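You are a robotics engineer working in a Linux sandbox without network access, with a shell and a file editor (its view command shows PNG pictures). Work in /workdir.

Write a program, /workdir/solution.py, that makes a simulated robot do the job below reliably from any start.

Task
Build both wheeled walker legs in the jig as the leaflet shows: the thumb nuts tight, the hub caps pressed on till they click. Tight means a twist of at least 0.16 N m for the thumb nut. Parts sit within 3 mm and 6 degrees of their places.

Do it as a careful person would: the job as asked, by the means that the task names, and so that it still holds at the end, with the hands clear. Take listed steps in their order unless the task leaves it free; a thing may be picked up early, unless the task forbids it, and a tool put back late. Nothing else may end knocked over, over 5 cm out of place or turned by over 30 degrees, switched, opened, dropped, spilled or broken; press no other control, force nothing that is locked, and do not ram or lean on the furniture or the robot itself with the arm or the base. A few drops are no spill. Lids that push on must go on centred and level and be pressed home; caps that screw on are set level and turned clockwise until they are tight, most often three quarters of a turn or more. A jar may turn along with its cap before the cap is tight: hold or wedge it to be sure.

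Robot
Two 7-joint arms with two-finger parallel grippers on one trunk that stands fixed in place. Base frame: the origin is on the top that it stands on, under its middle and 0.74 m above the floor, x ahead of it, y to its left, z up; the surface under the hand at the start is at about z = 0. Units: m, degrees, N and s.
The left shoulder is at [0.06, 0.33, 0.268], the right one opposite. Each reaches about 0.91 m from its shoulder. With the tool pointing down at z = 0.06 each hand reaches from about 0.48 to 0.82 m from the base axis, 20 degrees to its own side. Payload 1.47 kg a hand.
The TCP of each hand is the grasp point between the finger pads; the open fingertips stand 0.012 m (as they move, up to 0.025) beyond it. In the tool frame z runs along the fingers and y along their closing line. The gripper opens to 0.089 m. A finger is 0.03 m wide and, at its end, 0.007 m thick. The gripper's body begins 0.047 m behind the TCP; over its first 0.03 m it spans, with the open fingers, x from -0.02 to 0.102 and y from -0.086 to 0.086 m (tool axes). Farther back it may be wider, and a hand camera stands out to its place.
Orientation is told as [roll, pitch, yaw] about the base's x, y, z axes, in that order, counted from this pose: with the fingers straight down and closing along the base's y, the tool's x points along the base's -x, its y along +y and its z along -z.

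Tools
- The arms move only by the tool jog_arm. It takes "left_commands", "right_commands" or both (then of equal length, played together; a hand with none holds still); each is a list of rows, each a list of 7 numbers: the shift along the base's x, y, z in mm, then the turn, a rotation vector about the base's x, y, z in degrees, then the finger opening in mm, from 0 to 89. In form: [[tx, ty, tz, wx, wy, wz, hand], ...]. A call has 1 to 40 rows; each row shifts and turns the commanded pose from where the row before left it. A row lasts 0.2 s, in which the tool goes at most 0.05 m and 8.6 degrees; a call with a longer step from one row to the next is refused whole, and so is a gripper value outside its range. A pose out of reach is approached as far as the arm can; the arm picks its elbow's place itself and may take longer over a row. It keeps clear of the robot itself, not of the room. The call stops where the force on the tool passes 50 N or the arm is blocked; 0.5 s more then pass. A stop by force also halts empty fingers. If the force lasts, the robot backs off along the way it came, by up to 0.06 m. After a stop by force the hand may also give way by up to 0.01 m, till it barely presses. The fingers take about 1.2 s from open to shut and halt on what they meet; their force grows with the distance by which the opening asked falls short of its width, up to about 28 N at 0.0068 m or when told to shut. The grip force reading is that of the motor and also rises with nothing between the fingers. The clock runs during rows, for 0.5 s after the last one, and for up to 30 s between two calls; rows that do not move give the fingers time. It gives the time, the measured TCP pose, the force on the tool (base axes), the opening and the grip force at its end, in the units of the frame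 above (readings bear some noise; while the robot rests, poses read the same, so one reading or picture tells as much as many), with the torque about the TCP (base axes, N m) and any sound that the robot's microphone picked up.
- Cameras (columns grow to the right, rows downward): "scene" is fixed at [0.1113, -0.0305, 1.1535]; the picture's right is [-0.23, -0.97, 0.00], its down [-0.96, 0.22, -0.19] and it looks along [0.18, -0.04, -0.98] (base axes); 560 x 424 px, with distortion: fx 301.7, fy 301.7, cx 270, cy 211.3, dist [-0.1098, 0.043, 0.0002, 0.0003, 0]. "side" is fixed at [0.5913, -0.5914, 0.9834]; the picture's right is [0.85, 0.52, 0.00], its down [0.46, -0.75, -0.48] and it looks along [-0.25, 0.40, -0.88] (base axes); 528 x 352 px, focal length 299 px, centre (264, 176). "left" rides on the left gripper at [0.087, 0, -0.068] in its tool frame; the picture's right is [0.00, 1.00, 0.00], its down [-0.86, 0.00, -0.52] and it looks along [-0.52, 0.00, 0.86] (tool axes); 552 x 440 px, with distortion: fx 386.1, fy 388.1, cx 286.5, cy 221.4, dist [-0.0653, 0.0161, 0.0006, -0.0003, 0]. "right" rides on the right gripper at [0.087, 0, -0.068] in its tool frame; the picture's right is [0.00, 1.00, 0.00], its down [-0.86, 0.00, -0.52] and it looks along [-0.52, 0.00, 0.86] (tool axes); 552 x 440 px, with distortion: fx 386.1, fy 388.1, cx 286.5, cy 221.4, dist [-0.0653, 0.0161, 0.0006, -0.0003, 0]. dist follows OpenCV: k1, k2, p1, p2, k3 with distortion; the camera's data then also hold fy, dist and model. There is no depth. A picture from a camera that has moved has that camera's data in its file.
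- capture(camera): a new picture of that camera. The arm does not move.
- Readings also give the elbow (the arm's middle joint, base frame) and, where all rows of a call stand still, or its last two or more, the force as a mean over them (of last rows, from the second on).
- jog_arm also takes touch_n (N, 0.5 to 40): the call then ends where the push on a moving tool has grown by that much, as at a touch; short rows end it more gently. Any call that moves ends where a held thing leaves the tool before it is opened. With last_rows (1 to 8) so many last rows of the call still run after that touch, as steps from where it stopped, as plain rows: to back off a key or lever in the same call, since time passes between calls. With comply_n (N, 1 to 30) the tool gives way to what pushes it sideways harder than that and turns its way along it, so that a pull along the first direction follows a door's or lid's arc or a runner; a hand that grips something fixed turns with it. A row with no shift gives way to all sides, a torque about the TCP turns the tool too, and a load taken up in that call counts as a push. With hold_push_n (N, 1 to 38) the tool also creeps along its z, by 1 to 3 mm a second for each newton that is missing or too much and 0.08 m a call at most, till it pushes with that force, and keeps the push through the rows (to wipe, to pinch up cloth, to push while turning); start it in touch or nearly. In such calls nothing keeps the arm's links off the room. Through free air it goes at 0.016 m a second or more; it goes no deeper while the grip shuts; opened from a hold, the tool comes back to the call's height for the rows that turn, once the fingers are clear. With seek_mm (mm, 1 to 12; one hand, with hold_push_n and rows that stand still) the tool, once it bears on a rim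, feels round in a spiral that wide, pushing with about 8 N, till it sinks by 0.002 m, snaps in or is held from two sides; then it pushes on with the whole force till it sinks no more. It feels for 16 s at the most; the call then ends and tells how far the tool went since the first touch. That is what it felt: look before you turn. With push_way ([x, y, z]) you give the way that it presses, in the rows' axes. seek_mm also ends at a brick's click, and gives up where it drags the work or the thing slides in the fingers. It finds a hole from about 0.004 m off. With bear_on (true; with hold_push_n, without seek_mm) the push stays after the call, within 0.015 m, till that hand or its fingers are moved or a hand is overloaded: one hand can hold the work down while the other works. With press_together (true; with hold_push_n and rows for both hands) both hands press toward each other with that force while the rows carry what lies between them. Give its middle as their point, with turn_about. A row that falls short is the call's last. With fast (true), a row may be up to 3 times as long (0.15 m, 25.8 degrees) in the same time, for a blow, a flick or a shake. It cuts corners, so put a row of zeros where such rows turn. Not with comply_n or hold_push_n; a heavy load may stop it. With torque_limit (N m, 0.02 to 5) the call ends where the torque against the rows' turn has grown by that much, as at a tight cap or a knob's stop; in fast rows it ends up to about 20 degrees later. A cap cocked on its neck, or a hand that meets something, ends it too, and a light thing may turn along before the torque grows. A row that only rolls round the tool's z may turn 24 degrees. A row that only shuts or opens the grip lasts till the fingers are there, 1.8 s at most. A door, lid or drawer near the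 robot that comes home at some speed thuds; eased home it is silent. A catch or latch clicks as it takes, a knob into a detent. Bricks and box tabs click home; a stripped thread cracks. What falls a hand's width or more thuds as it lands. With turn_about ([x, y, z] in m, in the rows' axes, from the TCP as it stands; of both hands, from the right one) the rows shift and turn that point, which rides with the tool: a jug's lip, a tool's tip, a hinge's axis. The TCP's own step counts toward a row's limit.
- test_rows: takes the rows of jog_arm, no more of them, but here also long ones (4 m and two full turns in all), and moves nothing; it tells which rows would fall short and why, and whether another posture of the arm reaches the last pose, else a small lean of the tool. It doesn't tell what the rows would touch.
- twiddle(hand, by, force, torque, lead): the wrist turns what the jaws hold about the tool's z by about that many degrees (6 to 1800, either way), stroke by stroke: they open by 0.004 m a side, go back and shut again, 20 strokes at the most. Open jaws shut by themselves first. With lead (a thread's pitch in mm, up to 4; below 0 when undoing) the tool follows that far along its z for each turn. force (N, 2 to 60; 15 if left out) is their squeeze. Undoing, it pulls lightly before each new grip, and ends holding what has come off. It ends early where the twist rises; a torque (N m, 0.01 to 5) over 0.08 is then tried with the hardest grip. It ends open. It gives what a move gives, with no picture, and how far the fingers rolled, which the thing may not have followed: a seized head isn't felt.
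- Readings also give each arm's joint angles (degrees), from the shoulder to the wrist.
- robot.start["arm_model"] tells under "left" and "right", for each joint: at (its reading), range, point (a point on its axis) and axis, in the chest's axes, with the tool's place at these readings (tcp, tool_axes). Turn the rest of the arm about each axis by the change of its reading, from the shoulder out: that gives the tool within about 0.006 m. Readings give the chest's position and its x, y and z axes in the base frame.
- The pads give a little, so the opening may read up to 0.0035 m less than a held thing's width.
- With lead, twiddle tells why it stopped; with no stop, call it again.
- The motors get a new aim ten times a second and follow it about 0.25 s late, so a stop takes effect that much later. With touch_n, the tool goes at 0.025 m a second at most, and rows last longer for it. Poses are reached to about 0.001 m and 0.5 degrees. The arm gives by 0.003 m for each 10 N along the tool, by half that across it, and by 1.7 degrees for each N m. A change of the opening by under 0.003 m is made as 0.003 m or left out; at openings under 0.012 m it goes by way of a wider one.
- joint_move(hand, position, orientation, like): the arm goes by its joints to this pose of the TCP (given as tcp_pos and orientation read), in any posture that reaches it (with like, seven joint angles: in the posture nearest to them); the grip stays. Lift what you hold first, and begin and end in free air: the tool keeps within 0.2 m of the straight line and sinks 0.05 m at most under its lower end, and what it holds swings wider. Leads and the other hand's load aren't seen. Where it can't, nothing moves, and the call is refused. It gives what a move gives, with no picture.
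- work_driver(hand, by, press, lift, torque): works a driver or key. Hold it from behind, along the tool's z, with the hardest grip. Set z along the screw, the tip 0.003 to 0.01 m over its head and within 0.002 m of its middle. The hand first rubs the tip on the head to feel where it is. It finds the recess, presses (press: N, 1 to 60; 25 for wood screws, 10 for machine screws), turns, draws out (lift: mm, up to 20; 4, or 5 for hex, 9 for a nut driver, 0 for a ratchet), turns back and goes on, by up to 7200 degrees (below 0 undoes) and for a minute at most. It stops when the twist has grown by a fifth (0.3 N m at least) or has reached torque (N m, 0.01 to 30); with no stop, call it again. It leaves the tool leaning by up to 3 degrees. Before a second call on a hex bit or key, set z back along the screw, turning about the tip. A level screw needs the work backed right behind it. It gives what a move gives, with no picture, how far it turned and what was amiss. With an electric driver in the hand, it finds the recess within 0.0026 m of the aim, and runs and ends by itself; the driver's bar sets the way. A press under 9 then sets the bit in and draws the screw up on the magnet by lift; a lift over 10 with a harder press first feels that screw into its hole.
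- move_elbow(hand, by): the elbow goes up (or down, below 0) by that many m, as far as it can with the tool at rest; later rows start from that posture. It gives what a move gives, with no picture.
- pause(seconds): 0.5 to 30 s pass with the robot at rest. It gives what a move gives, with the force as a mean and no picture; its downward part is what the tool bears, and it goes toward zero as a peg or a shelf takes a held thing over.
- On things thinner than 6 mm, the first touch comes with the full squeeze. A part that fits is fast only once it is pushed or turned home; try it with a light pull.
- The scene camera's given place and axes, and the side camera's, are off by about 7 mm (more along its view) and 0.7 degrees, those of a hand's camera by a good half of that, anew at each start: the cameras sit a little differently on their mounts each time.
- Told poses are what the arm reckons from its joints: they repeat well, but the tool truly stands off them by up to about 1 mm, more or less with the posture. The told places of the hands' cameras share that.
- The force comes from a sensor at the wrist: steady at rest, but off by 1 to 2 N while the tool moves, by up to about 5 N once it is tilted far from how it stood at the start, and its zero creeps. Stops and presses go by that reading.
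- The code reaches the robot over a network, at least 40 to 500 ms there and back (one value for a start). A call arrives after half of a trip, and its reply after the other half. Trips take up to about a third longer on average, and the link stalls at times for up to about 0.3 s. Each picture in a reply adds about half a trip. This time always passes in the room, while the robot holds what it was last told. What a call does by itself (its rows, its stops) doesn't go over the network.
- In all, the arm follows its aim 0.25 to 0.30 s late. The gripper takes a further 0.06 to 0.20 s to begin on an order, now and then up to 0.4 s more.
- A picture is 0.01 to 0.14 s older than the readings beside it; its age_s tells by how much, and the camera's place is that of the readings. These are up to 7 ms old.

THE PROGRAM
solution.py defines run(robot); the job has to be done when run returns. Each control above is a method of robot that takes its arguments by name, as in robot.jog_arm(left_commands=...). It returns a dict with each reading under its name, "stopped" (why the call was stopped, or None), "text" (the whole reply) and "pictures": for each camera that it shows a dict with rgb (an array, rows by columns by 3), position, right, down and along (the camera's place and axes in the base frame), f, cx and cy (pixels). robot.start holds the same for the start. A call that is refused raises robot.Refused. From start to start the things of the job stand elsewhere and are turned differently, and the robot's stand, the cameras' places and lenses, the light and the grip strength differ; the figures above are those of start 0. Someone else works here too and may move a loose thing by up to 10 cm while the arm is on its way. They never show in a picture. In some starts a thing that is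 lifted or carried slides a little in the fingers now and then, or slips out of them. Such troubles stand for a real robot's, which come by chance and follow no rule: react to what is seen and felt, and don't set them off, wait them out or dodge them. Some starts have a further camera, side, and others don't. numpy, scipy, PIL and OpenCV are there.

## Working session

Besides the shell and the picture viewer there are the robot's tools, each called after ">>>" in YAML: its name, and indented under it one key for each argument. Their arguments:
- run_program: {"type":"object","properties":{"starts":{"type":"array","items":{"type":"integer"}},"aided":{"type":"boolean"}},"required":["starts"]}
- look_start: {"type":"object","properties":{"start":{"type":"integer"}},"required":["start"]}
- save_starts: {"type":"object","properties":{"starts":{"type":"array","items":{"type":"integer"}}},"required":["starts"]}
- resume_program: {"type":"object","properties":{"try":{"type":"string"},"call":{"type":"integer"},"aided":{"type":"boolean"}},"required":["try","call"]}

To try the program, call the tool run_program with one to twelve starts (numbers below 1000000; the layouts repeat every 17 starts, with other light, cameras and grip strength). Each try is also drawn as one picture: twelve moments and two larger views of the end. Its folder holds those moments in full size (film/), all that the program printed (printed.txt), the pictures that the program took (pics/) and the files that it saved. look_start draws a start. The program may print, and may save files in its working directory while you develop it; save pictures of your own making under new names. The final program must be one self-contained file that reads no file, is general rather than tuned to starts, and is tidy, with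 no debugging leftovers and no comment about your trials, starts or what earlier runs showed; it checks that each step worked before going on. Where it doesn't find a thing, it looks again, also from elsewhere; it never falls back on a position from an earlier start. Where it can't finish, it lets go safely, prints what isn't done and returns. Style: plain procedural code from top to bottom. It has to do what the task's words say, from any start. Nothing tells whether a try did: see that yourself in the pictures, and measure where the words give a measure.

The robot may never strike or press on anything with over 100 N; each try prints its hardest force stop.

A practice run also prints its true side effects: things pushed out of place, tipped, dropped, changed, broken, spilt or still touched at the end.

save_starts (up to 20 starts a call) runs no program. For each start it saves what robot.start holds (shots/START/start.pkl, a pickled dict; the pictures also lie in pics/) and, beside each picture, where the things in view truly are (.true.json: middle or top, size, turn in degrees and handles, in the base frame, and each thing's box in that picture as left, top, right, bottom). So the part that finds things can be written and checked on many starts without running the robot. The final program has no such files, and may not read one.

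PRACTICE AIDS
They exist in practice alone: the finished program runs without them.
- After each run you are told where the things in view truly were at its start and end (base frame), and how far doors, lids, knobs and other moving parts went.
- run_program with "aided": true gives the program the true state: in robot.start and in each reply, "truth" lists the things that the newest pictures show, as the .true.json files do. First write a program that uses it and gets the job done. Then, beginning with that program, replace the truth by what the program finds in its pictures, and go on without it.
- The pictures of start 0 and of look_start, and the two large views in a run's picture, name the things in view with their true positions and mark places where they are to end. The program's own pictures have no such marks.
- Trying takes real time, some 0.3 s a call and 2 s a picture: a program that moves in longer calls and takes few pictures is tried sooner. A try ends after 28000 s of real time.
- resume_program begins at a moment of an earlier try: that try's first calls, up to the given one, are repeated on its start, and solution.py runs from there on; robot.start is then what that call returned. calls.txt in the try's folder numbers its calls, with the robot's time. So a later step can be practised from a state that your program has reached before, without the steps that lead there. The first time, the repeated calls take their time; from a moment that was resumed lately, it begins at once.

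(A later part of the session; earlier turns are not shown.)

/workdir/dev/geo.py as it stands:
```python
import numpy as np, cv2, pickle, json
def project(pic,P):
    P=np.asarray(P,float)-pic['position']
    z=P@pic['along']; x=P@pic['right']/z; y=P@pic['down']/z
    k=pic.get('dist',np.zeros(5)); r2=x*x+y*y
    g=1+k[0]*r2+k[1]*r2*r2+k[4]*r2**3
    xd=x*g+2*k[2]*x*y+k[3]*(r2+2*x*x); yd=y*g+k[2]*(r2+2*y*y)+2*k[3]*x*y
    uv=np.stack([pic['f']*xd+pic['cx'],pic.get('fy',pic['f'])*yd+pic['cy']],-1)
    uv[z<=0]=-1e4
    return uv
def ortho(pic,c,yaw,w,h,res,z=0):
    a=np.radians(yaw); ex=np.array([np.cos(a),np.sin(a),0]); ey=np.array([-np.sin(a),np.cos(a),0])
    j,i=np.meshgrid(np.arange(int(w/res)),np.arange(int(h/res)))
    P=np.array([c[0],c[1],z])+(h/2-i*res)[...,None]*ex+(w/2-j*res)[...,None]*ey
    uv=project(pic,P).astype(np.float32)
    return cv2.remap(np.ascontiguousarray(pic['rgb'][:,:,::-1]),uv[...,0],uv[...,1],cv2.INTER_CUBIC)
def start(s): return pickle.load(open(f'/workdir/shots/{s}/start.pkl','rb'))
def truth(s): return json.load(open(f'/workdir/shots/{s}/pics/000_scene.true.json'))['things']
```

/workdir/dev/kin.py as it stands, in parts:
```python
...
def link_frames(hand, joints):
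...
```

View /workdir/pics/a.png

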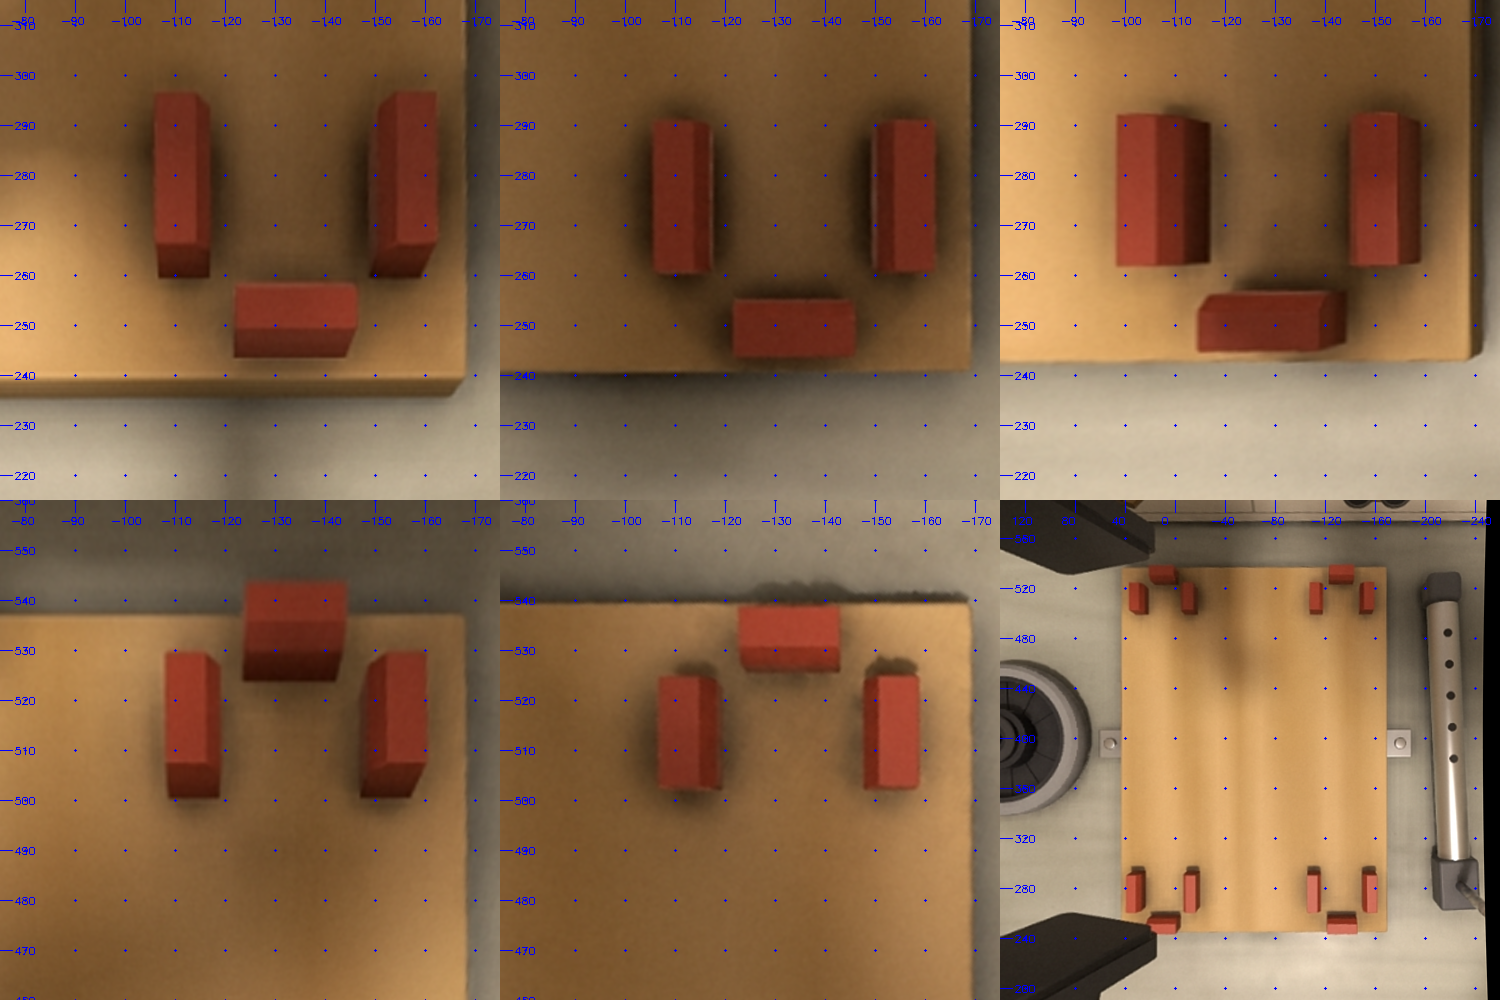

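```bash
cd /workdir; cat > dev/vis0.py <<'EOF'
import numpy as np, cv2
from scipy.optimize import least_squares
from scipy.spatial.transform import Rotation
def turn(v): return Rotation.from_rotvec(v).as_matrix()
def make_view(pic):
    rgb = cv2.GaussianBlur(pic["rgb"].astype(np.float32), (0, 0), 0.6)
    axes = np.array([pic["right"], pic["down"], pic["along"]], float).T
    log = np.log(rgb + 4)
    return dict(rgb=rgb, log=log, p=np.array(pic["position"], float), R=Rotation.from_matrix(axes).as_matrix(),
                f=np.array([pic["f"], pic.get("fy", pic["f"])]), c=np.array([pic["cx"], pic["cy"]]), k=np.array(pic.get("dist", np.zeros(5))))
def moved(v, d):
    return dict(v, p=v["p"] + v["R"] @ d[:3], R=v["R"] @ turn(d[3:6]))
def project(v, P):
    Q = (np.asarray(P) - v["p"]) @ v["R"]
    z = np.maximum(Q[..., 2], 1e-3)
    x, y, k = Q[..., 0] / z, Q[..., 1] / z, v["k"]
    r2 = x * x + y * y
    g = 1 + r2 * (k[0] + r2 * k[1])
    return np.stack([x * g + 2 * k[2] * x * y + k[3] * (r2 + 2 * x * x), y * g + k[2] * (r2 + 2 * y * y) + 2 * k[3] * x * y], -1) * v["f"] + v["c"]
def sample(img, uv):
    uv = uv.astype(np.float32)
    return cv2.remap(img, uv[..., 0], uv[..., 1], cv2.INTER_LINEAR, borderMode=cv2.BORDER_REPLICATE)
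def circle(r, z, n=48):
    a = np.arange(n) * 2 * np.pi / n
    return np.c_[r * np.cos(a), r * np.sin(a), np.full(n, z)]
def box(x0, x1, y0, y1, z0, z1):
    return np.array([[x, y, z] for x in (x0, x1) for y in (y0, y1) for z in (z0, z1)], float)
def outline(v, V, gap=2.5):
    uv = project(v, V)
    a = cv2.convexHull(uv.astype(np.float32), returnPoints=False)[:, 0]
    b = np.roll(a, -1)
    d = uv[b] - uv[a]
    length = np.linalg.norm(d, axis=1) + 1e-9
    ends = np.cumsum(length)
    s = np.linspace(0, ends[-1], int(np.clip(ends[-1] / gap, 16, 160)), endpoint=False)
    e = np.minimum(np.searchsorted(ends, s, "right"), len(a) - 1)
    t = 1 - (ends[e] - s) / length[e]
    return a[e], b[e], t[:, None], np.c_[d[e, 1], -d[e, 0]] / length[e, None]
def hidden_by_fingers(v, uv):
    return (uv[:,1]>280)&(np.abs(uv[:,0]-v['c'][0])>130)
def find_edges(v, uv, normal, tint, reach):
    s = np.arange(-reach - 2, reach + 2.01, 0.5)
    line = uv[:, None] + s[:, None] * normal[:, None]
    rgb = sample(v["rgb"], line)
    ch = np.log(rgb + 4) @ np.array(tint, np.float32)
    drop = ch[:, 2:-6] - ch[:, 6:-2]
    best = np.argmax(drop * (1 - 0.4 * (s[4:-4] / reach) ** 2), 1)
    rows = np.arange(len(uv))
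    strength = drop[rows, best]
    k = best[:, None] + np.arange(9)
    part = rgb[rows[:, None], k]
    step = part[:, 0] - part[:, -1]
    mix = np.einsum("nkc,nc->nk", part - part[:, -1:], step) / (np.sum(step * step, 1)[:, None] + 1e-6)
    at = s[best] + 0.5 * (np.clip(mix, 0, 1).sum(1) - 0.5)
    h, w = v["rgb"].shape[:2]
    inside = (uv > 3 + reach).all(1) & (uv < [w - 4 - reach, h - 4 - reach]).all(1) & ~hidden_by_fingers(v, uv)
    return at, strength, inside
def fit(scene, x, sigma, reaches=(10, 5, 3, 2), x0=None, draw=None):
    """scene(x) -> list of (view, vertices, tint, least)"""
    x = np.array(x, float); x0 = x.copy() if x0 is None else x0; sigma = np.array(sigma, float)
    for reach in reaches:
        marks = []
        for v, V, tint, least in scene(x):
            a, b, t, n = outline(v, V)
            uv = project(v, V[a] * (1 - t) + V[b] * t)
            at, st, ok = find_edges(v, uv, n, tint, reach)
            ok &= st > least
            marks.append((a[ok], b[ok], t[ok], n[ok], (uv + at[:, None] * n)[ok]))
        def res(x):
            return np.concatenate([np.sum((project(v, V[a] * (1 - t) + V[b] * t) - e) * n, 1) for (v, V, _, _), (a, b, t, n, e) in zip(scene(x), marks)])
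        for it in range(3):
            r = res(x)
            J = np.array([(res(x + np.eye(len(x))[i] * sigma[i] * 1e-3) - r) * 1e3 for i in range(len(x))]).T
            w = 1 / (1 + (r / (0.2 * reach)) ** 2) * 4
            x = x - sigma * np.linalg.solve(J.T @ (J * w[:, None]) + np.eye(len(x)), J.T @ (w * r) + (x - x0) / sigma)
    return x, res(x), marks
EOF
cat > dev/t6.py <<'EOF'
from vis0 import *
import pickle,glob
np.set_printoptions(precision=2,suppress=True,linewidth=200)
D=[pickle.load(open(f,'rb')) for f in sorted(glob.glob('/workdir/runs/005_start1/jig*.pkl'))]
R0=np.diag([-1.,1,-1])
for pic,r in D[:4]:
    Rt=Rotation.from_euler('xyz',r['right_orientation'],degrees=True).as_matrix()@R0
    print(1000*Rt.T@(pic['position']-r['right_tcp_pos']), 100*Rt.T@pic['along'],100*Rt.T@pic['right'])
VS=[make_view(p) for p,r in D]
names='L W T half H ch hc  ng nw nx0 nx1  sx sw sy  fg fw fx0 fx1 ex ew ey'.split()
g0=np.array([150,105,10,70,14,4,6, 16.3,11,-130,-100, -135.3,11,11, 14.3,11,112,134,135.3,11,9.])/1000
def blocks(g):
    L,W,T,half,H,ch,hc,ng,nw,nx0,nx1,sx,sw,sy,fg,fw,fx0,fx1,ex,ew,ey=g
    def prism(i,o,a,b,swap):
        s=np.sign(o-i); P=np.array([[u,w,z] for u,z in ((i,T),(o,T),(o,T+H),(i+s*ch,T+H),(i,T+H-hc)) for w in (a,b)])
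        return P[:,[1,0,2]] if swap else P
    out=[]
    for c in (-half,half):
        for s in (-1,1):
            out+= [prism(c+s*ng,c+s*(ng+nw),nx0,nx1,1),prism(c+s*fg,c+s*(fg+fw),fx0,fx1,1)]
        out+=[prism(sx,sx-sw,c-sy,c+sy,0),prism(ex,ex+ew,c-ey,c+ey,0)]
    return out,box(-L,L,-W,W,0,T)
def scene(x):
    R=turn([0,0,x[3]]); B,plate=blocks(x[10:10+len(g0)]); out=[]
    for k,v in enumerate(VS):
        v=moved(v,x[4:10])
        if len(x)>10+len(g0): v=moved(v,x[10+len(g0)+6*k:][:6])
        for b in B:
            W=b@R.T+x[:3]; uv=project(v,W.mean(0))
            if (W.mean(0)-v['p'])@v['R'][:,2]>0.05 and -200<uv[0]<750 and -200<uv[1]<640 or True: out.append((v,W,(1,-1,0),0.12))
        out.append((v,plate@R.T+x[:3],(1,0,-1),0.12))
    return out
x=np.r_[0.39,-0.063,0,0,np.zeros(6),g0]
x,r,m=fit(scene,x,np.r_[[0.01]*3,0.02,[0.004]*3,[0.007]*3,[1e-6]*len(g0)],(12,8,5))
print(x[:10]*1000,np.median(abs(r)))
x,r,m=fit(scene,x,np.r_[[0.01]*3,0.02,[0.004]*3,[0.007]*3,[0.002]*len(g0)],(5,3,2))
print(x[:10]*1000,np.median(abs(r)),dict(zip(names,np.round(x[10:]*1000,2).tolist())))
x=np.r_[x,np.zeros(6*len(VS))]
x,r,m=fit(scene,x,np.r_[[0.01]*3,0.02,[0.004]*3,[0.007]*3,[0.002]*len(g0),([0.0004]*3+[0.001]*3)*len(VS)],(3,2))
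print(x[:10]*1000,np.median(abs(r)),dict(zip(names,np.round(x[10:31]*1000,2).tolist())))
print(x[31:].reshape(-1,6)*1000)
np.save('cal005.npy',x[:31])
EOF
cd dev; time python3 t6.py
```

```text
[ 85.09  -0.47 -66.69] [-51.59  -0.03  85.66] [ -0.13 100.    -0.04]
[ 85.52  -0.84 -66.6 ] [-51.6   -0.02  85.66] [ -0.18 100.    -0.09]
[ 86.23  -0.42 -66.35] [-51.67  -0.06  85.62] [ -0.23 100.    -0.05]
[ 86.01  -0.74 -66.49] [-51.66   0.09  85.62] [ -0.18 100.    -0.21]
[390.55 -61.57   2.54  -1.26   3.22   2.88  -6.37   3.3   -8.93   1.54] 1.0455011856408714
[390.2  -60.48  -0.29  -0.86   2.45   0.73 -10.84  -4.8   -4.83   1.51] 0.18041039690101093 {'L': 150.4, 'W': 109.3, 'T': 12.33, 'half': 71.89, 'H': 13.69, 'ch': 2.79, 'hc': 3.87, 'ng': 16.85, 'nw': 10.87, 'nx0': -129.62, 'nx1': -99.86, 'sx': -135.66, 'sw': 10.8, 'sy': 11.88, 'fg': 14.92, 'fw': 10.75, 'fx0': 111.32, 'fx1': 132.95, 'ex': 136.02, 'ew': 10.85, 'ey': 9.81}
[390.29 -60.33   0.31  -0.27   2.44   0.7  -11.26  -5.84  -4.74   0.88] 0.1348727157685084 {'L': 150.4, 'W': 109.41, 'T': 12.15, 'half': 71.98, 'H': 13.72, 'ch': 2.83, 'hc': 3.91, 'ng': 16.88, 'nw': 10.86, 'nx0': -129.63, 'nx1': -99.86, 'sx': -135.63, 'sw': 10.81, 'sy': 11.88, 'fg': 14.95, 'fw': 10.75, 'fx0': 111.26, 'fx1': 132.9, 'ex': 135.98, 'ew': 10.85, 'ey': 9.83}
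[[ 0.06  0.21 -0.01  0.82  0.24 -0.25]
 [ 0.04 -0.09 -0.07 -0.12 -0.04 -0.05]
 [ 0.07 -0.04 -0.04 -0.41 -0.65 -0.34]
 [ 0.16  0.14  0.04  0.42 -0.75 -0.62]
 [ 0.17 -0.23 -0.12  0.43  0.24  0.23]
 [ 0.02  0.19 -0.06 -0.39  0.26  0.5 ]
 [-0.   -0.03  0.12 -0.23 -0.41 -0.06]
 [-0.38 -0.18  0.38 -0.45  0.24 -0.  ]
 [-0.09  0.1   0.01  0.09  0.31  0.22]
 [-0.    0.08 -0.34  0.11  0.34  0.19]
 [-0.05 -0.15  0.08 -0.3   0.23  0.17]]
real	0m9.143s
user	0m11.549s
sys	0m0.160s
```

```bash
cd /workdir/dev; cat > t7.py <<'EOF'
from vis0 import *
from kin import *
import pickle,glob
np.set_printoptions(precision=2,suppress=True,linewidth=200)
fs=sorted(glob.glob('/workdir/runs/005_start1/*_??.pkl'),key=lambda f:f[-6:])
R0=np.diag([-1.,1,-1])
A=[];B=[]
for f in fs:
    pic,r=pickle.load(open(f,'rb'))
    Rt=Rotation.from_euler('xyz',r['right_orientation'],degrees=True).as_matrix()@R0
    P,Rs=link_frames('right',r['right_joint angles'])
    A.append(Rt);B.append(1000*(pic['position']-r['right_tcp_pos']))
    print(f[-12:-4],Rt.T@B[-1],1000*(P[0,7]-r['right_tcp_pos']),r['right_orientation'],r['right_tcp_pos'])
A=np.array(A);B=np.array(B)
M=np.concatenate([A,np.tile(np.eye(3),(len(A),1,1))],2).reshape(-1,6)
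s=np.linalg.lstsq(M,B.ravel())[0];print(s,(M@s-B.ravel()).reshape(-1,3).std(0))
from geo import start
for s in range(8):
    st=start(s)
    print(s,[1000*R0@(st['pictures'][h]['position']-st[h+'_tcp_pos']) for h in ('left','right')],[(st['pictures'][h]['cx'],st['pictures'][h]['cy'],st['pictures'][h]['f']) for h in ('left','right')])
EOF
python3 t7.py | cut -c1-170 | awk 'NR%2==1 || NR>31'
```

```text
1/jig_00 [ 85.09  -0.47 -66.69] [-0.09  0.02 -0.18] [0.0, 11.0, -0.3] [0.3386, -0.0505, 0.275]
1/jig_02 [ 86.23  -0.42 -66.35] [ 0.   -0.13 -0.22] [-0.1, -0.1, 119.9] [0.4394, -0.1357, 0.2603]
1/jig_04 [ 84.95   0.06 -66.6 ] [-0.5   0.04 -0.42] [0.2, 0.0, -40.2] [0.3148, 0.0132, 0.2609]
1/jig_06 [ 86.05  -0.55 -66.55] [-0.14 -0.24 -0.26] [0.0, 0.3, 89.9] [0.2698, -0.131, 0.123]
1/jig_08 [ 85.94  -0.36 -66.5 ] [0.14 0.04 0.14] [0.3, -13.9, 129.9] [0.2961, -0.1462, 0.1163]
1/jig_10 [ 85.63  -0.44 -66.43] [-0.42  0.37 -0.54] [0.2, 21.0, 60.1] [0.5206, -0.0963, 0.1222]
/pole_12 [ 85.94  -0.5  -66.6 ] [-0.08 -0.02 -0.25] [0.0, -24.1, 110.0] [0.0676, -0.1306, 0.2252]
1/leg_14 [ 85.75  -0.4  -66.55] [-0.01  0.02 -0.22] [0.0, 0.3, 90.0] [0.2848, -0.2356, 0.1644]
1/leg_16 [ 85.65  -0.51 -66.31] [0.02 0.15 0.06] [-0.1, 21.0, 89.8] [0.3996, -0.2118, 0.2112]
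wheel_18 [ 85.27  -0.13 -66.5 ] [ 0.65 -0.13  0.02] [0.1, -0.2, -0.1] [0.3717, 0.1406, 0.1406]
wheel_20 [ 85.63  -0.42 -66.42] [-0.    0.3   0.03] [0.0, -18.9, 60.0] [0.3663, 0.0849, 0.1249]
board_22 [ 85.24   0.33 -66.65] [ 0.11 -0.44  0.26] [0.0, 0.1, -70.0] [0.4332, -0.3989, 0.1018]
board_24 [ 85.31  -0.26 -66.23] [-0.54 -0.36 -0.23] [0.0, -18.8, -0.2] [0.4074, -0.3999, 0.0972]
1/cap_26 [ 85.16   0.5  -66.55] [ 0.26  0.43 -0.3 ] [0.0, -0.1, -60.0] [0.5501, -0.3781, 0.0886]
1/nut_28 [ 85.62  -0.63 -66.55] [-0.34  0.54  0.18] [0.1, 0.1, 59.7] [0.2194, 0.0927, 0.079]
1/nut_30 [ 85.84  -0.96 -66.54] [-0.15  0.4   0.13] [-0.1, -14.0, 79.9] [0.2147, 0.077, 0.0778]
[ 85.7   -0.02 -66.36   0.57  -0.19   0.12] [0.18 0.15 0.14]
0 [array([ 85.1,   0.1, -67.9]), array([ 87.2,   0.1, -68.1])] [(286.5, 221.4, 386.1), (286.5, 221.4, 386.1)]
1 [array([ 87.8,  -0.6, -68.1]), array([ 85.2,  -0.4, -66.6])] [(286.5, 221.4, 386.1), (286.5, 221.4, 386.1)]
2 [array([ 85.7,  -0.4, -67.8]), array([ 87.1,   0.1, -67.7])] [(286.5, 221.4, 386.1), (286.5, 221.4, 386.1)]
3 [array([ 85.9,   0.6, -68. ]), array([ 86.8,  -0.2, -67.9])] [(286.5, 221.4, 386.1), (286.5, 221.4, 386.1)]
4 [array([ 87.5,   0.9, -67.8]), array([ 86.7,  -0.5, -67.8])] [(286.5, 221.4, 386.1), (286.5, 221.4, 386.1)]
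5 [array([ 88. ,  -0.6, -67.8]), array([ 86.1,  -0.2, -67.9])] [(286.5, 221.4, 386.1), (286.5, 221.4, 386.1)]
6 [array([ 85.6,   0.8, -68. ]), array([ 86.9,   0. , -67.9])] [(286.5, 221.4, 386.1), (286.5, 221.4, 386.1)]
7 [array([ 86. ,  -0.5, -68.3]), array([ 86.7,   0.5, -67.8])] [(286.5, 221.4, 386.1), (286.5, 221.4, 386.1)]
```

```bash
cd /workdir
cd dev; cat > t8.py <<'EOF'
from vis0 import *
import pickle,glob
from scipy.optimize import minimize
np.set_printoptions(precision=2,suppress=True,linewidth=200)
cal=np.load('cal005.npy')[4:10]
def views(n): return [moved(make_view(pickle.load(open(f,'rb'))[0]),cal) for f in sorted(glob.glob(f'/workdir/runs/005_start1/{n}*.pkl'))]
def sweep(VS,c,rs,zs):
    a=np.linspace(0,2*np.pi,120,endpoint=False); out=0
    r,z,a=np.meshgrid(rs,zs,a)
    for v in VS:
        P=np.stack([c[0]+r*np.cos(a),c[1]+r*np.sin(a),z],-1)
        uv=project(v,P); t=project(v,P+1e-4*np.stack([-np.sin(a),np.cos(a),0*a],-1))-uv
        n=np.stack([t[...,1],-t[...,0]],-1); n/=np.linalg.norm(n,axis=-1,keepdims=True)
        sh=uv.shape
        d=sample(v['log'],(uv+0.6*n).reshape(-1,120,2))-sample(v['log'],(uv-0.6*n).reshape(-1,120,2))
        out=out+np.sqrt(np.linalg.norm(d,axis=-1)).reshape(sh[:-1]).mean(-1)
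    return out/len(VS)
from scipy.ndimage import maximum_filter
ims=[]
for name,n,c,r0,z0,rmax,zs in (('wheel','wheel',(0.398,0.141),0.051,0.027,0.066,(0,0.04)),('cap','cap',(0.548,-0.374),0.023,0.026,0.026,(0,0.03)),('nut','nut',(0.217,0.089),0.004,0.012,0.016,(0,0.016)),('bearing','board',(0.431,-0.429),0.009,0.027,0.014,(0.01,0.034)),('spacer','board',(0.435,-0.371),0.004,0.032,0.012,(0.01,0.036)),('axle','leg',(0.282,-0.224),0.003,0.09,0.008,(0.075,0.094))):
    VS=views(n)
    if name=='axle': VS=VS[:4]
    g=np.arange(-0.002,0.00201,0.0004)
    rs=np.arange(max(r0-0.002,0.001),r0+0.002,0.0004); z1=np.arange(z0-0.002,z0+0.0021,0.0005)
    sc=[(sweep(VS,(c[0]+i,c[1]+j),rs,z1).max(),c[0]+i,c[1]+j) for i in g for j in g]; c=max(sc)[1:]
    c=minimize(lambda c:-sweep(VS,c/1000,rs,z1).max(),np.array(c)*1000,method='Nelder-Mead',options=dict(xatol=0.02,initial_simplex=np.array(c)*1000+[[0,0],[.3,0],[0,.3]])).x/1000
    st=0.0002 if name=='wheel' else 0.0001
    rs=np.arange(0.001,rmax,st); z=np.arange(*zs,0.0004); M=np.vstack([sweep(VS,c,rs,z[k:k+10]) for k in range(0,len(z),10)])
    pk=np.argwhere((M==maximum_filter(M,(9,7)))); pk=sorted(pk,key=lambda p:-M[p[0],p[1]])[:12 if name=='wheel' else 6]
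    print(name,c*1000,[(round(float(rs[j]*1000),1),round(float(z[i]*1000),1),round(float(M[i,j]),2)) for i,j in pk])
    for v in VS[:4]:
        uv=project(v,[c[0],c[1],z0]); s=rmax*1.2*386/np.linalg.norm(v['p']-[c[0],c[1],z0])*(2 if name=='axle' else 1)
        k=150/s
        im=cv2.warpAffine(v['rgb'][:,:,::-1],np.array([[k,0,150-k*uv[0]],[0,k,150-k*uv[1]]]),(300,300),flags=cv2.INTER_CUBIC)
        ims.append((255*(np.clip(im/np.percentile(im,99.5),0,1))**0.7).astype(np.uint8))
    while len(ims)%4: ims.append(ims[0]*0)
cv2.imwrite('../pics/a.png',np.hstack([np.vstack(ims[k:k+4]) for k in range(0,len(ims),4)]))
EOF
python3 t8.py
```

```text
wheel [398.38 140.47] [(5.0, 30.8, 0.97), (46.6, 23.6, 0.89), (50.6, 24.8, 0.87), (11.2, 35.2, 0.84), (19.2, 35.6, 0.65), (9.4, 38.4, 0.64), (49.2, 20.4, 0.63), (47.2, 14.8, 0.62), (45.0, 17.6, 0.6), (10.2, 32.8, 0.57), (1.0, 38.8, 0.57), (14.4, 26.4, 0.56)]
cap [ 548.73 -374.51] [(21.9, 24.0, 0.46), (22.8, 22.4, 0.46), (22.8, 0.4, 0.36), (25.9, 18.4, 0.27), (18.8, 16.8, 0.18), (11.3, 0.0, 0.17)]
nut [217.4   88.28] [(4.1, 12.8, 1.1), (1.0, 7.6, 0.69), (13.1, 12.8, 0.61), (2.3, 9.6, 0.56), (11.7, 0.4, 0.38), (15.0, 9.6, 0.38)]
bearing [ 431.39 -429.32] [(4.1, 26.4, 0.98), (6.4, 27.2, 0.74), (9.3, 27.2, 0.74), (11.1, 26.4, 0.7), (5.4, 28.4, 0.63), (6.6, 22.4, 0.6)]
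spacer [ 435.71 -371.56] [(4.0, 31.6, 0.91), (8.2, 32.4, 0.74), (2.4, 27.2, 0.65), (8.0, 20.0, 0.57), (6.0, 10.8, 0.49), (6.5, 11.6, 0.49)]
axle [ 282.77 -225.08] [(3.1, 90.6, 0.58), (4.1, 78.6, 0.39), (1.0, 84.6, 0.38), (1.9, 76.2, 0.35), (4.6, 93.4, 0.34), (6.8, 93.0, 0.31)]
```

View /workdir/pics/a.png

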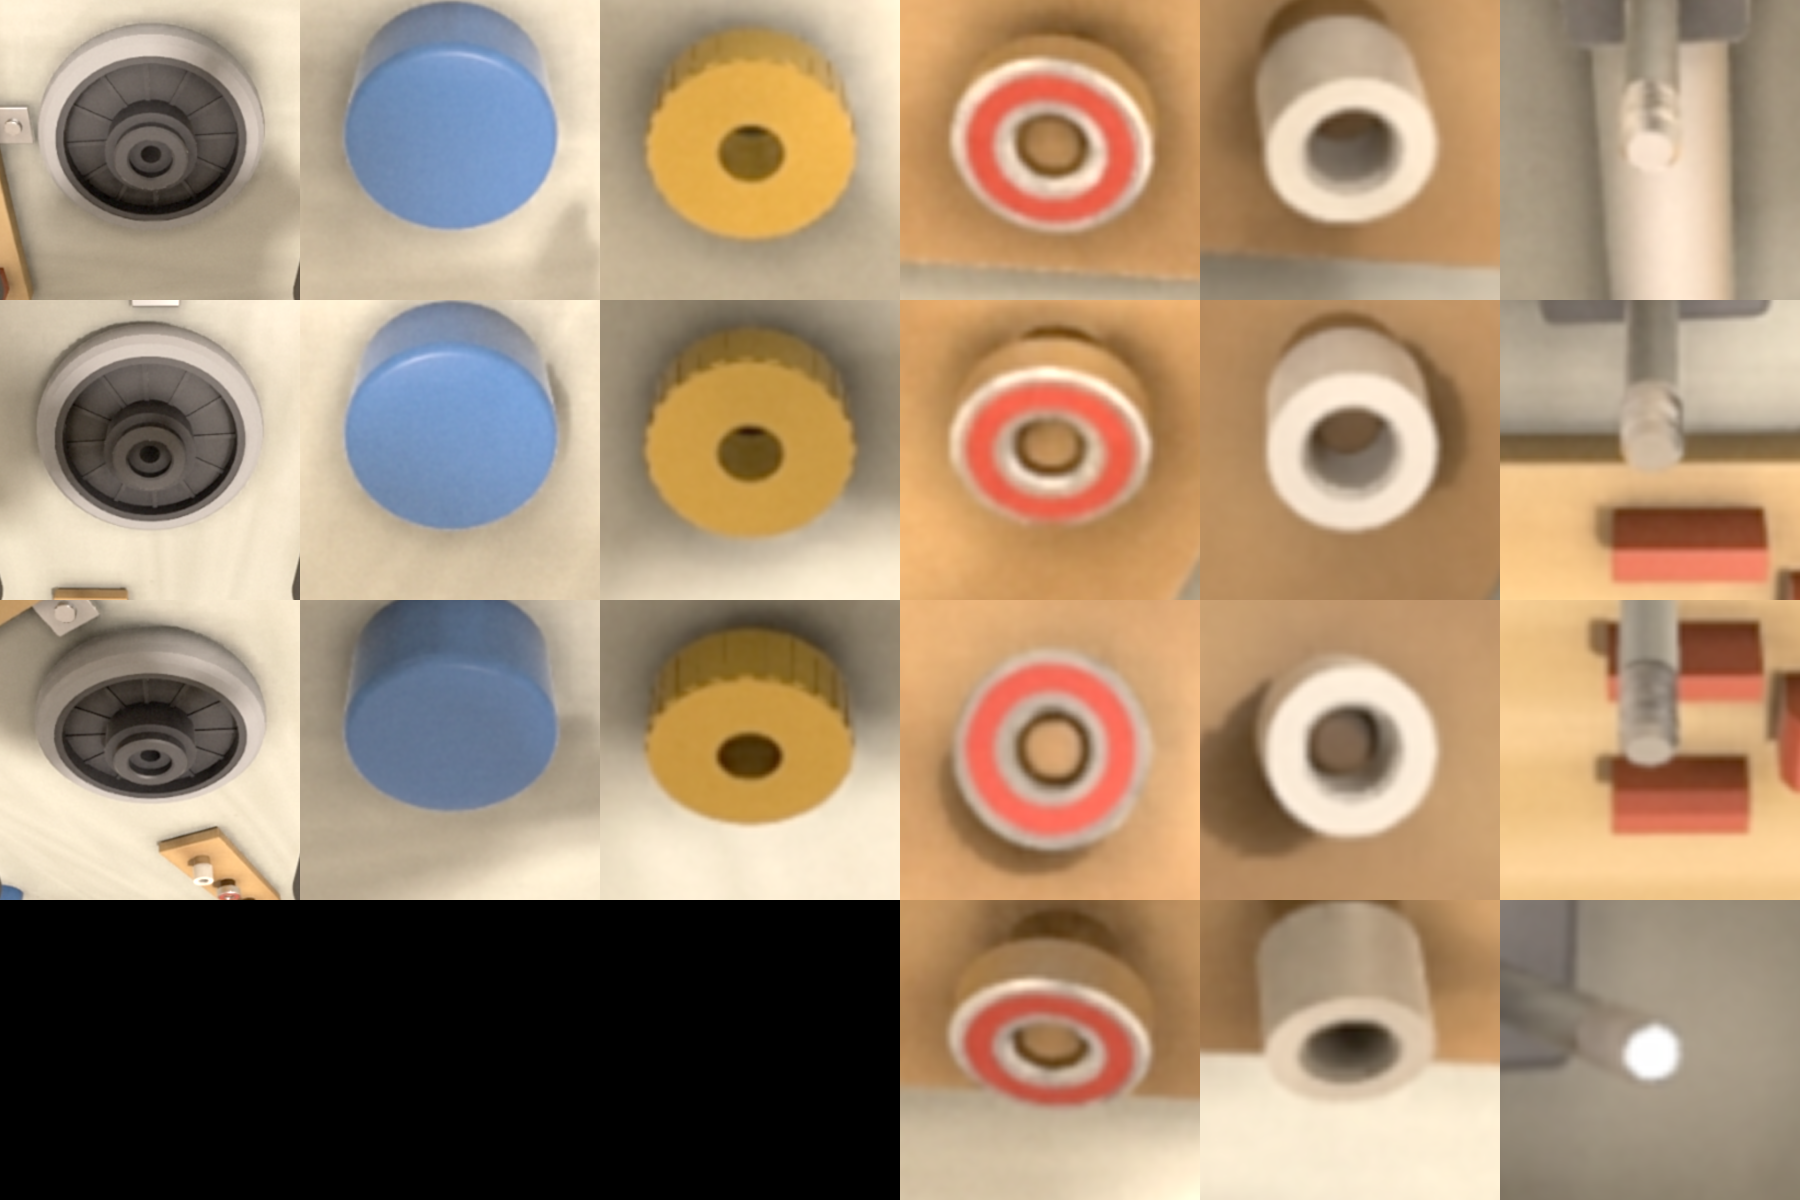

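```bash
cd /workdir
cd dev; cat > t9.py <<'EOF'
from vis0 import *
import pickle,glob
np.set_printoptions(precision=1,suppress=True,linewidth=200)
cal=np.load('cal005.npy')[4:10]
def views(n): return [moved(make_view(pickle.load(open(f,'rb'))[0]),cal) for f in sorted(glob.glob(f'/workdir/runs/005_start1/{n}*.pkl'))]
A,B=views('pole')
def tri(a,b):
    r=least_squares(lambda P:np.r_[project(A,P)-np.array(a)/.87,project(B,P)-np.array(b)/.87],[0,0,0.1]); return r.x*1000,r.fun
for a,b in (((185,188),(186,214)),((221,149),(198,180)),((266,215),(277,216)),((330,267),(348,237))): print(tri(a,b))
def ray(v,uv):
    d=least_squares(lambda d:project(v,v['p']+v['R']@np.r_[d,1])-np.array(uv)/.87,[0,0]).x; return v['R']@np.r_[d,1]
for v,uv in ((A,(322,380)),(B,(318,380))):
    d=ray(v,uv); print(1000*(v['p']-d*v['p'][1]/d[1]))
VS=views('leg')[:5]+[views('jig')[3]]
def rbox(x0,x1,hw,h,f):
    u=np.array([[a,b,c] for a in (-1,-.5,0,.5,1) for b in (-1,-.5,0,.5,1) for c in (-1,-.5,0,.5,1) if max(abs(a),abs(b),abs(c))==1]); u/=np.linalg.norm(u,axis=1)[:,None]
    return (box(x0+f,x1-f,-hw+f,hw-f,f,h-f)[:,None]+f*u).reshape(-1,3)
names='n0 n1 nw nh nf f0 f1 fw fh ff hx hd hz hr'.split()
g0=np.array([-135,-95,16,28,2,111,135,14,28,4,5,23,26.5,3])/1000
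def scene(x):
    R=turn([0,0,x[2]]); g=x[3:]; out=[]
    for v in VS:
        for V in [rbox(*g[:5]),rbox(*g[5:10])]+[circle(g[13],g[12],16)+[g[10]+k*g[11],0,0] for k in range(5)]:
            out.append((v,V@R.T+[x[0],x[1],0],(-.33,-.33,-.33),0.1))
    return out
x=np.r_[0.3974,-0.2206,np.radians(2.2),g0]
x,r,m=fit(scene,x,np.r_[0.0002,0.001,0.01,[0.003]*len(g0)],(8,5,3,2))
print(x[:3]*1000,np.median(abs(r)),dict(zip(names,np.round(x[3:]*1000,2).tolist())))
print('axle',1000*turn([0,0,x[2]]).T@([0.28277,-0.22508,0]-np.r_[x[:2],0]))
ims=[]
for k,v in enumerate(VS):
    im=cv2.resize(v['rgb'][:,:,::-1].astype(np.uint8),None,fx=3,fy=3,interpolation=cv2.INTER_CUBIC)
    for (vv,V,_,_),mm in zip(scene(x)[7*k:7*k+7],m[7*k:]):
        a,b,t,n=outline(v,V)
        for u in project(v,V[a]*(1-t)+V[b]*t): cv2.circle(im,tuple(np.round(u*3+1).astype(int).tolist()),1,(0,0,255),-1)
    c=project(v,scene(x)[1 if k==4 else 0][1].mean(0))*3
    ims.append(cv2.getRectSubPix(im,(400,400),tuple(c.tolist())))
cv2.imwrite('../pics/a.png',np.hstack(ims[:5]))
EOF
python3 t9.py; sed -e 's/^VS=.*/VS=[make_view(p) for p,r in D]\nfor v,(p,r) in zip(VS,D): v["p"]=np.array(r["right_tcp_pos"])+Rotation.from_euler("xyz",r["right_orientation"],degrees=True).as_matrix()@R0@[0.0866,0,-0.068]/' -e 's/cal005/cal005b/' t6.py > t6b.py; python3 t6b.py | tail -12 | cut -c1-100
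```

```text
(array([ 72.5,  19.6, 106.2]), array([ 0.4,  0.3, -0.5, -0.2]))
(array([ 70.7, -25. , 100.4]), array([-1.2, -0.9,  1.4,  0.5]))
(array([ -2.2,  -1.4, 103.3]), array([ 4.1,  2.9, -4.7, -2. ]))
(array([-80.5,   0.6, 111.5]), array([ 0.5,  0.3, -0.5, -0.3]))
[-36.7   0.  236.1]
[-32.9   0.  234.7]
[ 397.4 -220.4   48. ] 0.3599390780790056 {'n0': -134.62, 'n1': -95.13, 'nw': 17.05, 'nh': 27.87, 'nf': 2.49, 'f0': 115.75, 'f1': 134.62, 'fw': 13.63, 'fh': 26.93, 'ff': 5.16, 'hx': 10.22, 'hd': 24.97, 'hz': 26.57, 'hr': 3.36}
axle [-114.8    0.9    0. ]
[389.75 -60.15   0.12  -0.39   2.43   0.57  -9.19  -5.88  -4.86   0.96] 0.13447586605633974 {'L': 15
[[-0.09  0.3  -0.04  0.69 -0.01 -0.32]
 [-0.11 -0.04 -0.14 -0.25 -0.25 -0.06]
 [ 0.09 -0.13  0.01 -0.24 -0.62 -0.34]
 [ 0.07  0.12 -0.08  0.45 -0.87 -0.62]
 [ 0.07 -0.06 -0.11  0.24  0.2   0.15]
 [ 0.08  0.04 -0.04 -0.23  0.3   0.53]
 [-0.   -0.12 -0.05 -0.28 -0.43 -0.03]
 [-0.16 -0.06  0.33 -0.6   0.51  0.04]
 [-0.17  0.21  0.1   0.13  0.35  0.24]
 [ 0.12 -0.08 -0.09  0.33  0.41  0.21]
 [ 0.09 -0.18  0.1  -0.25  0.42  0.2 ]]
```

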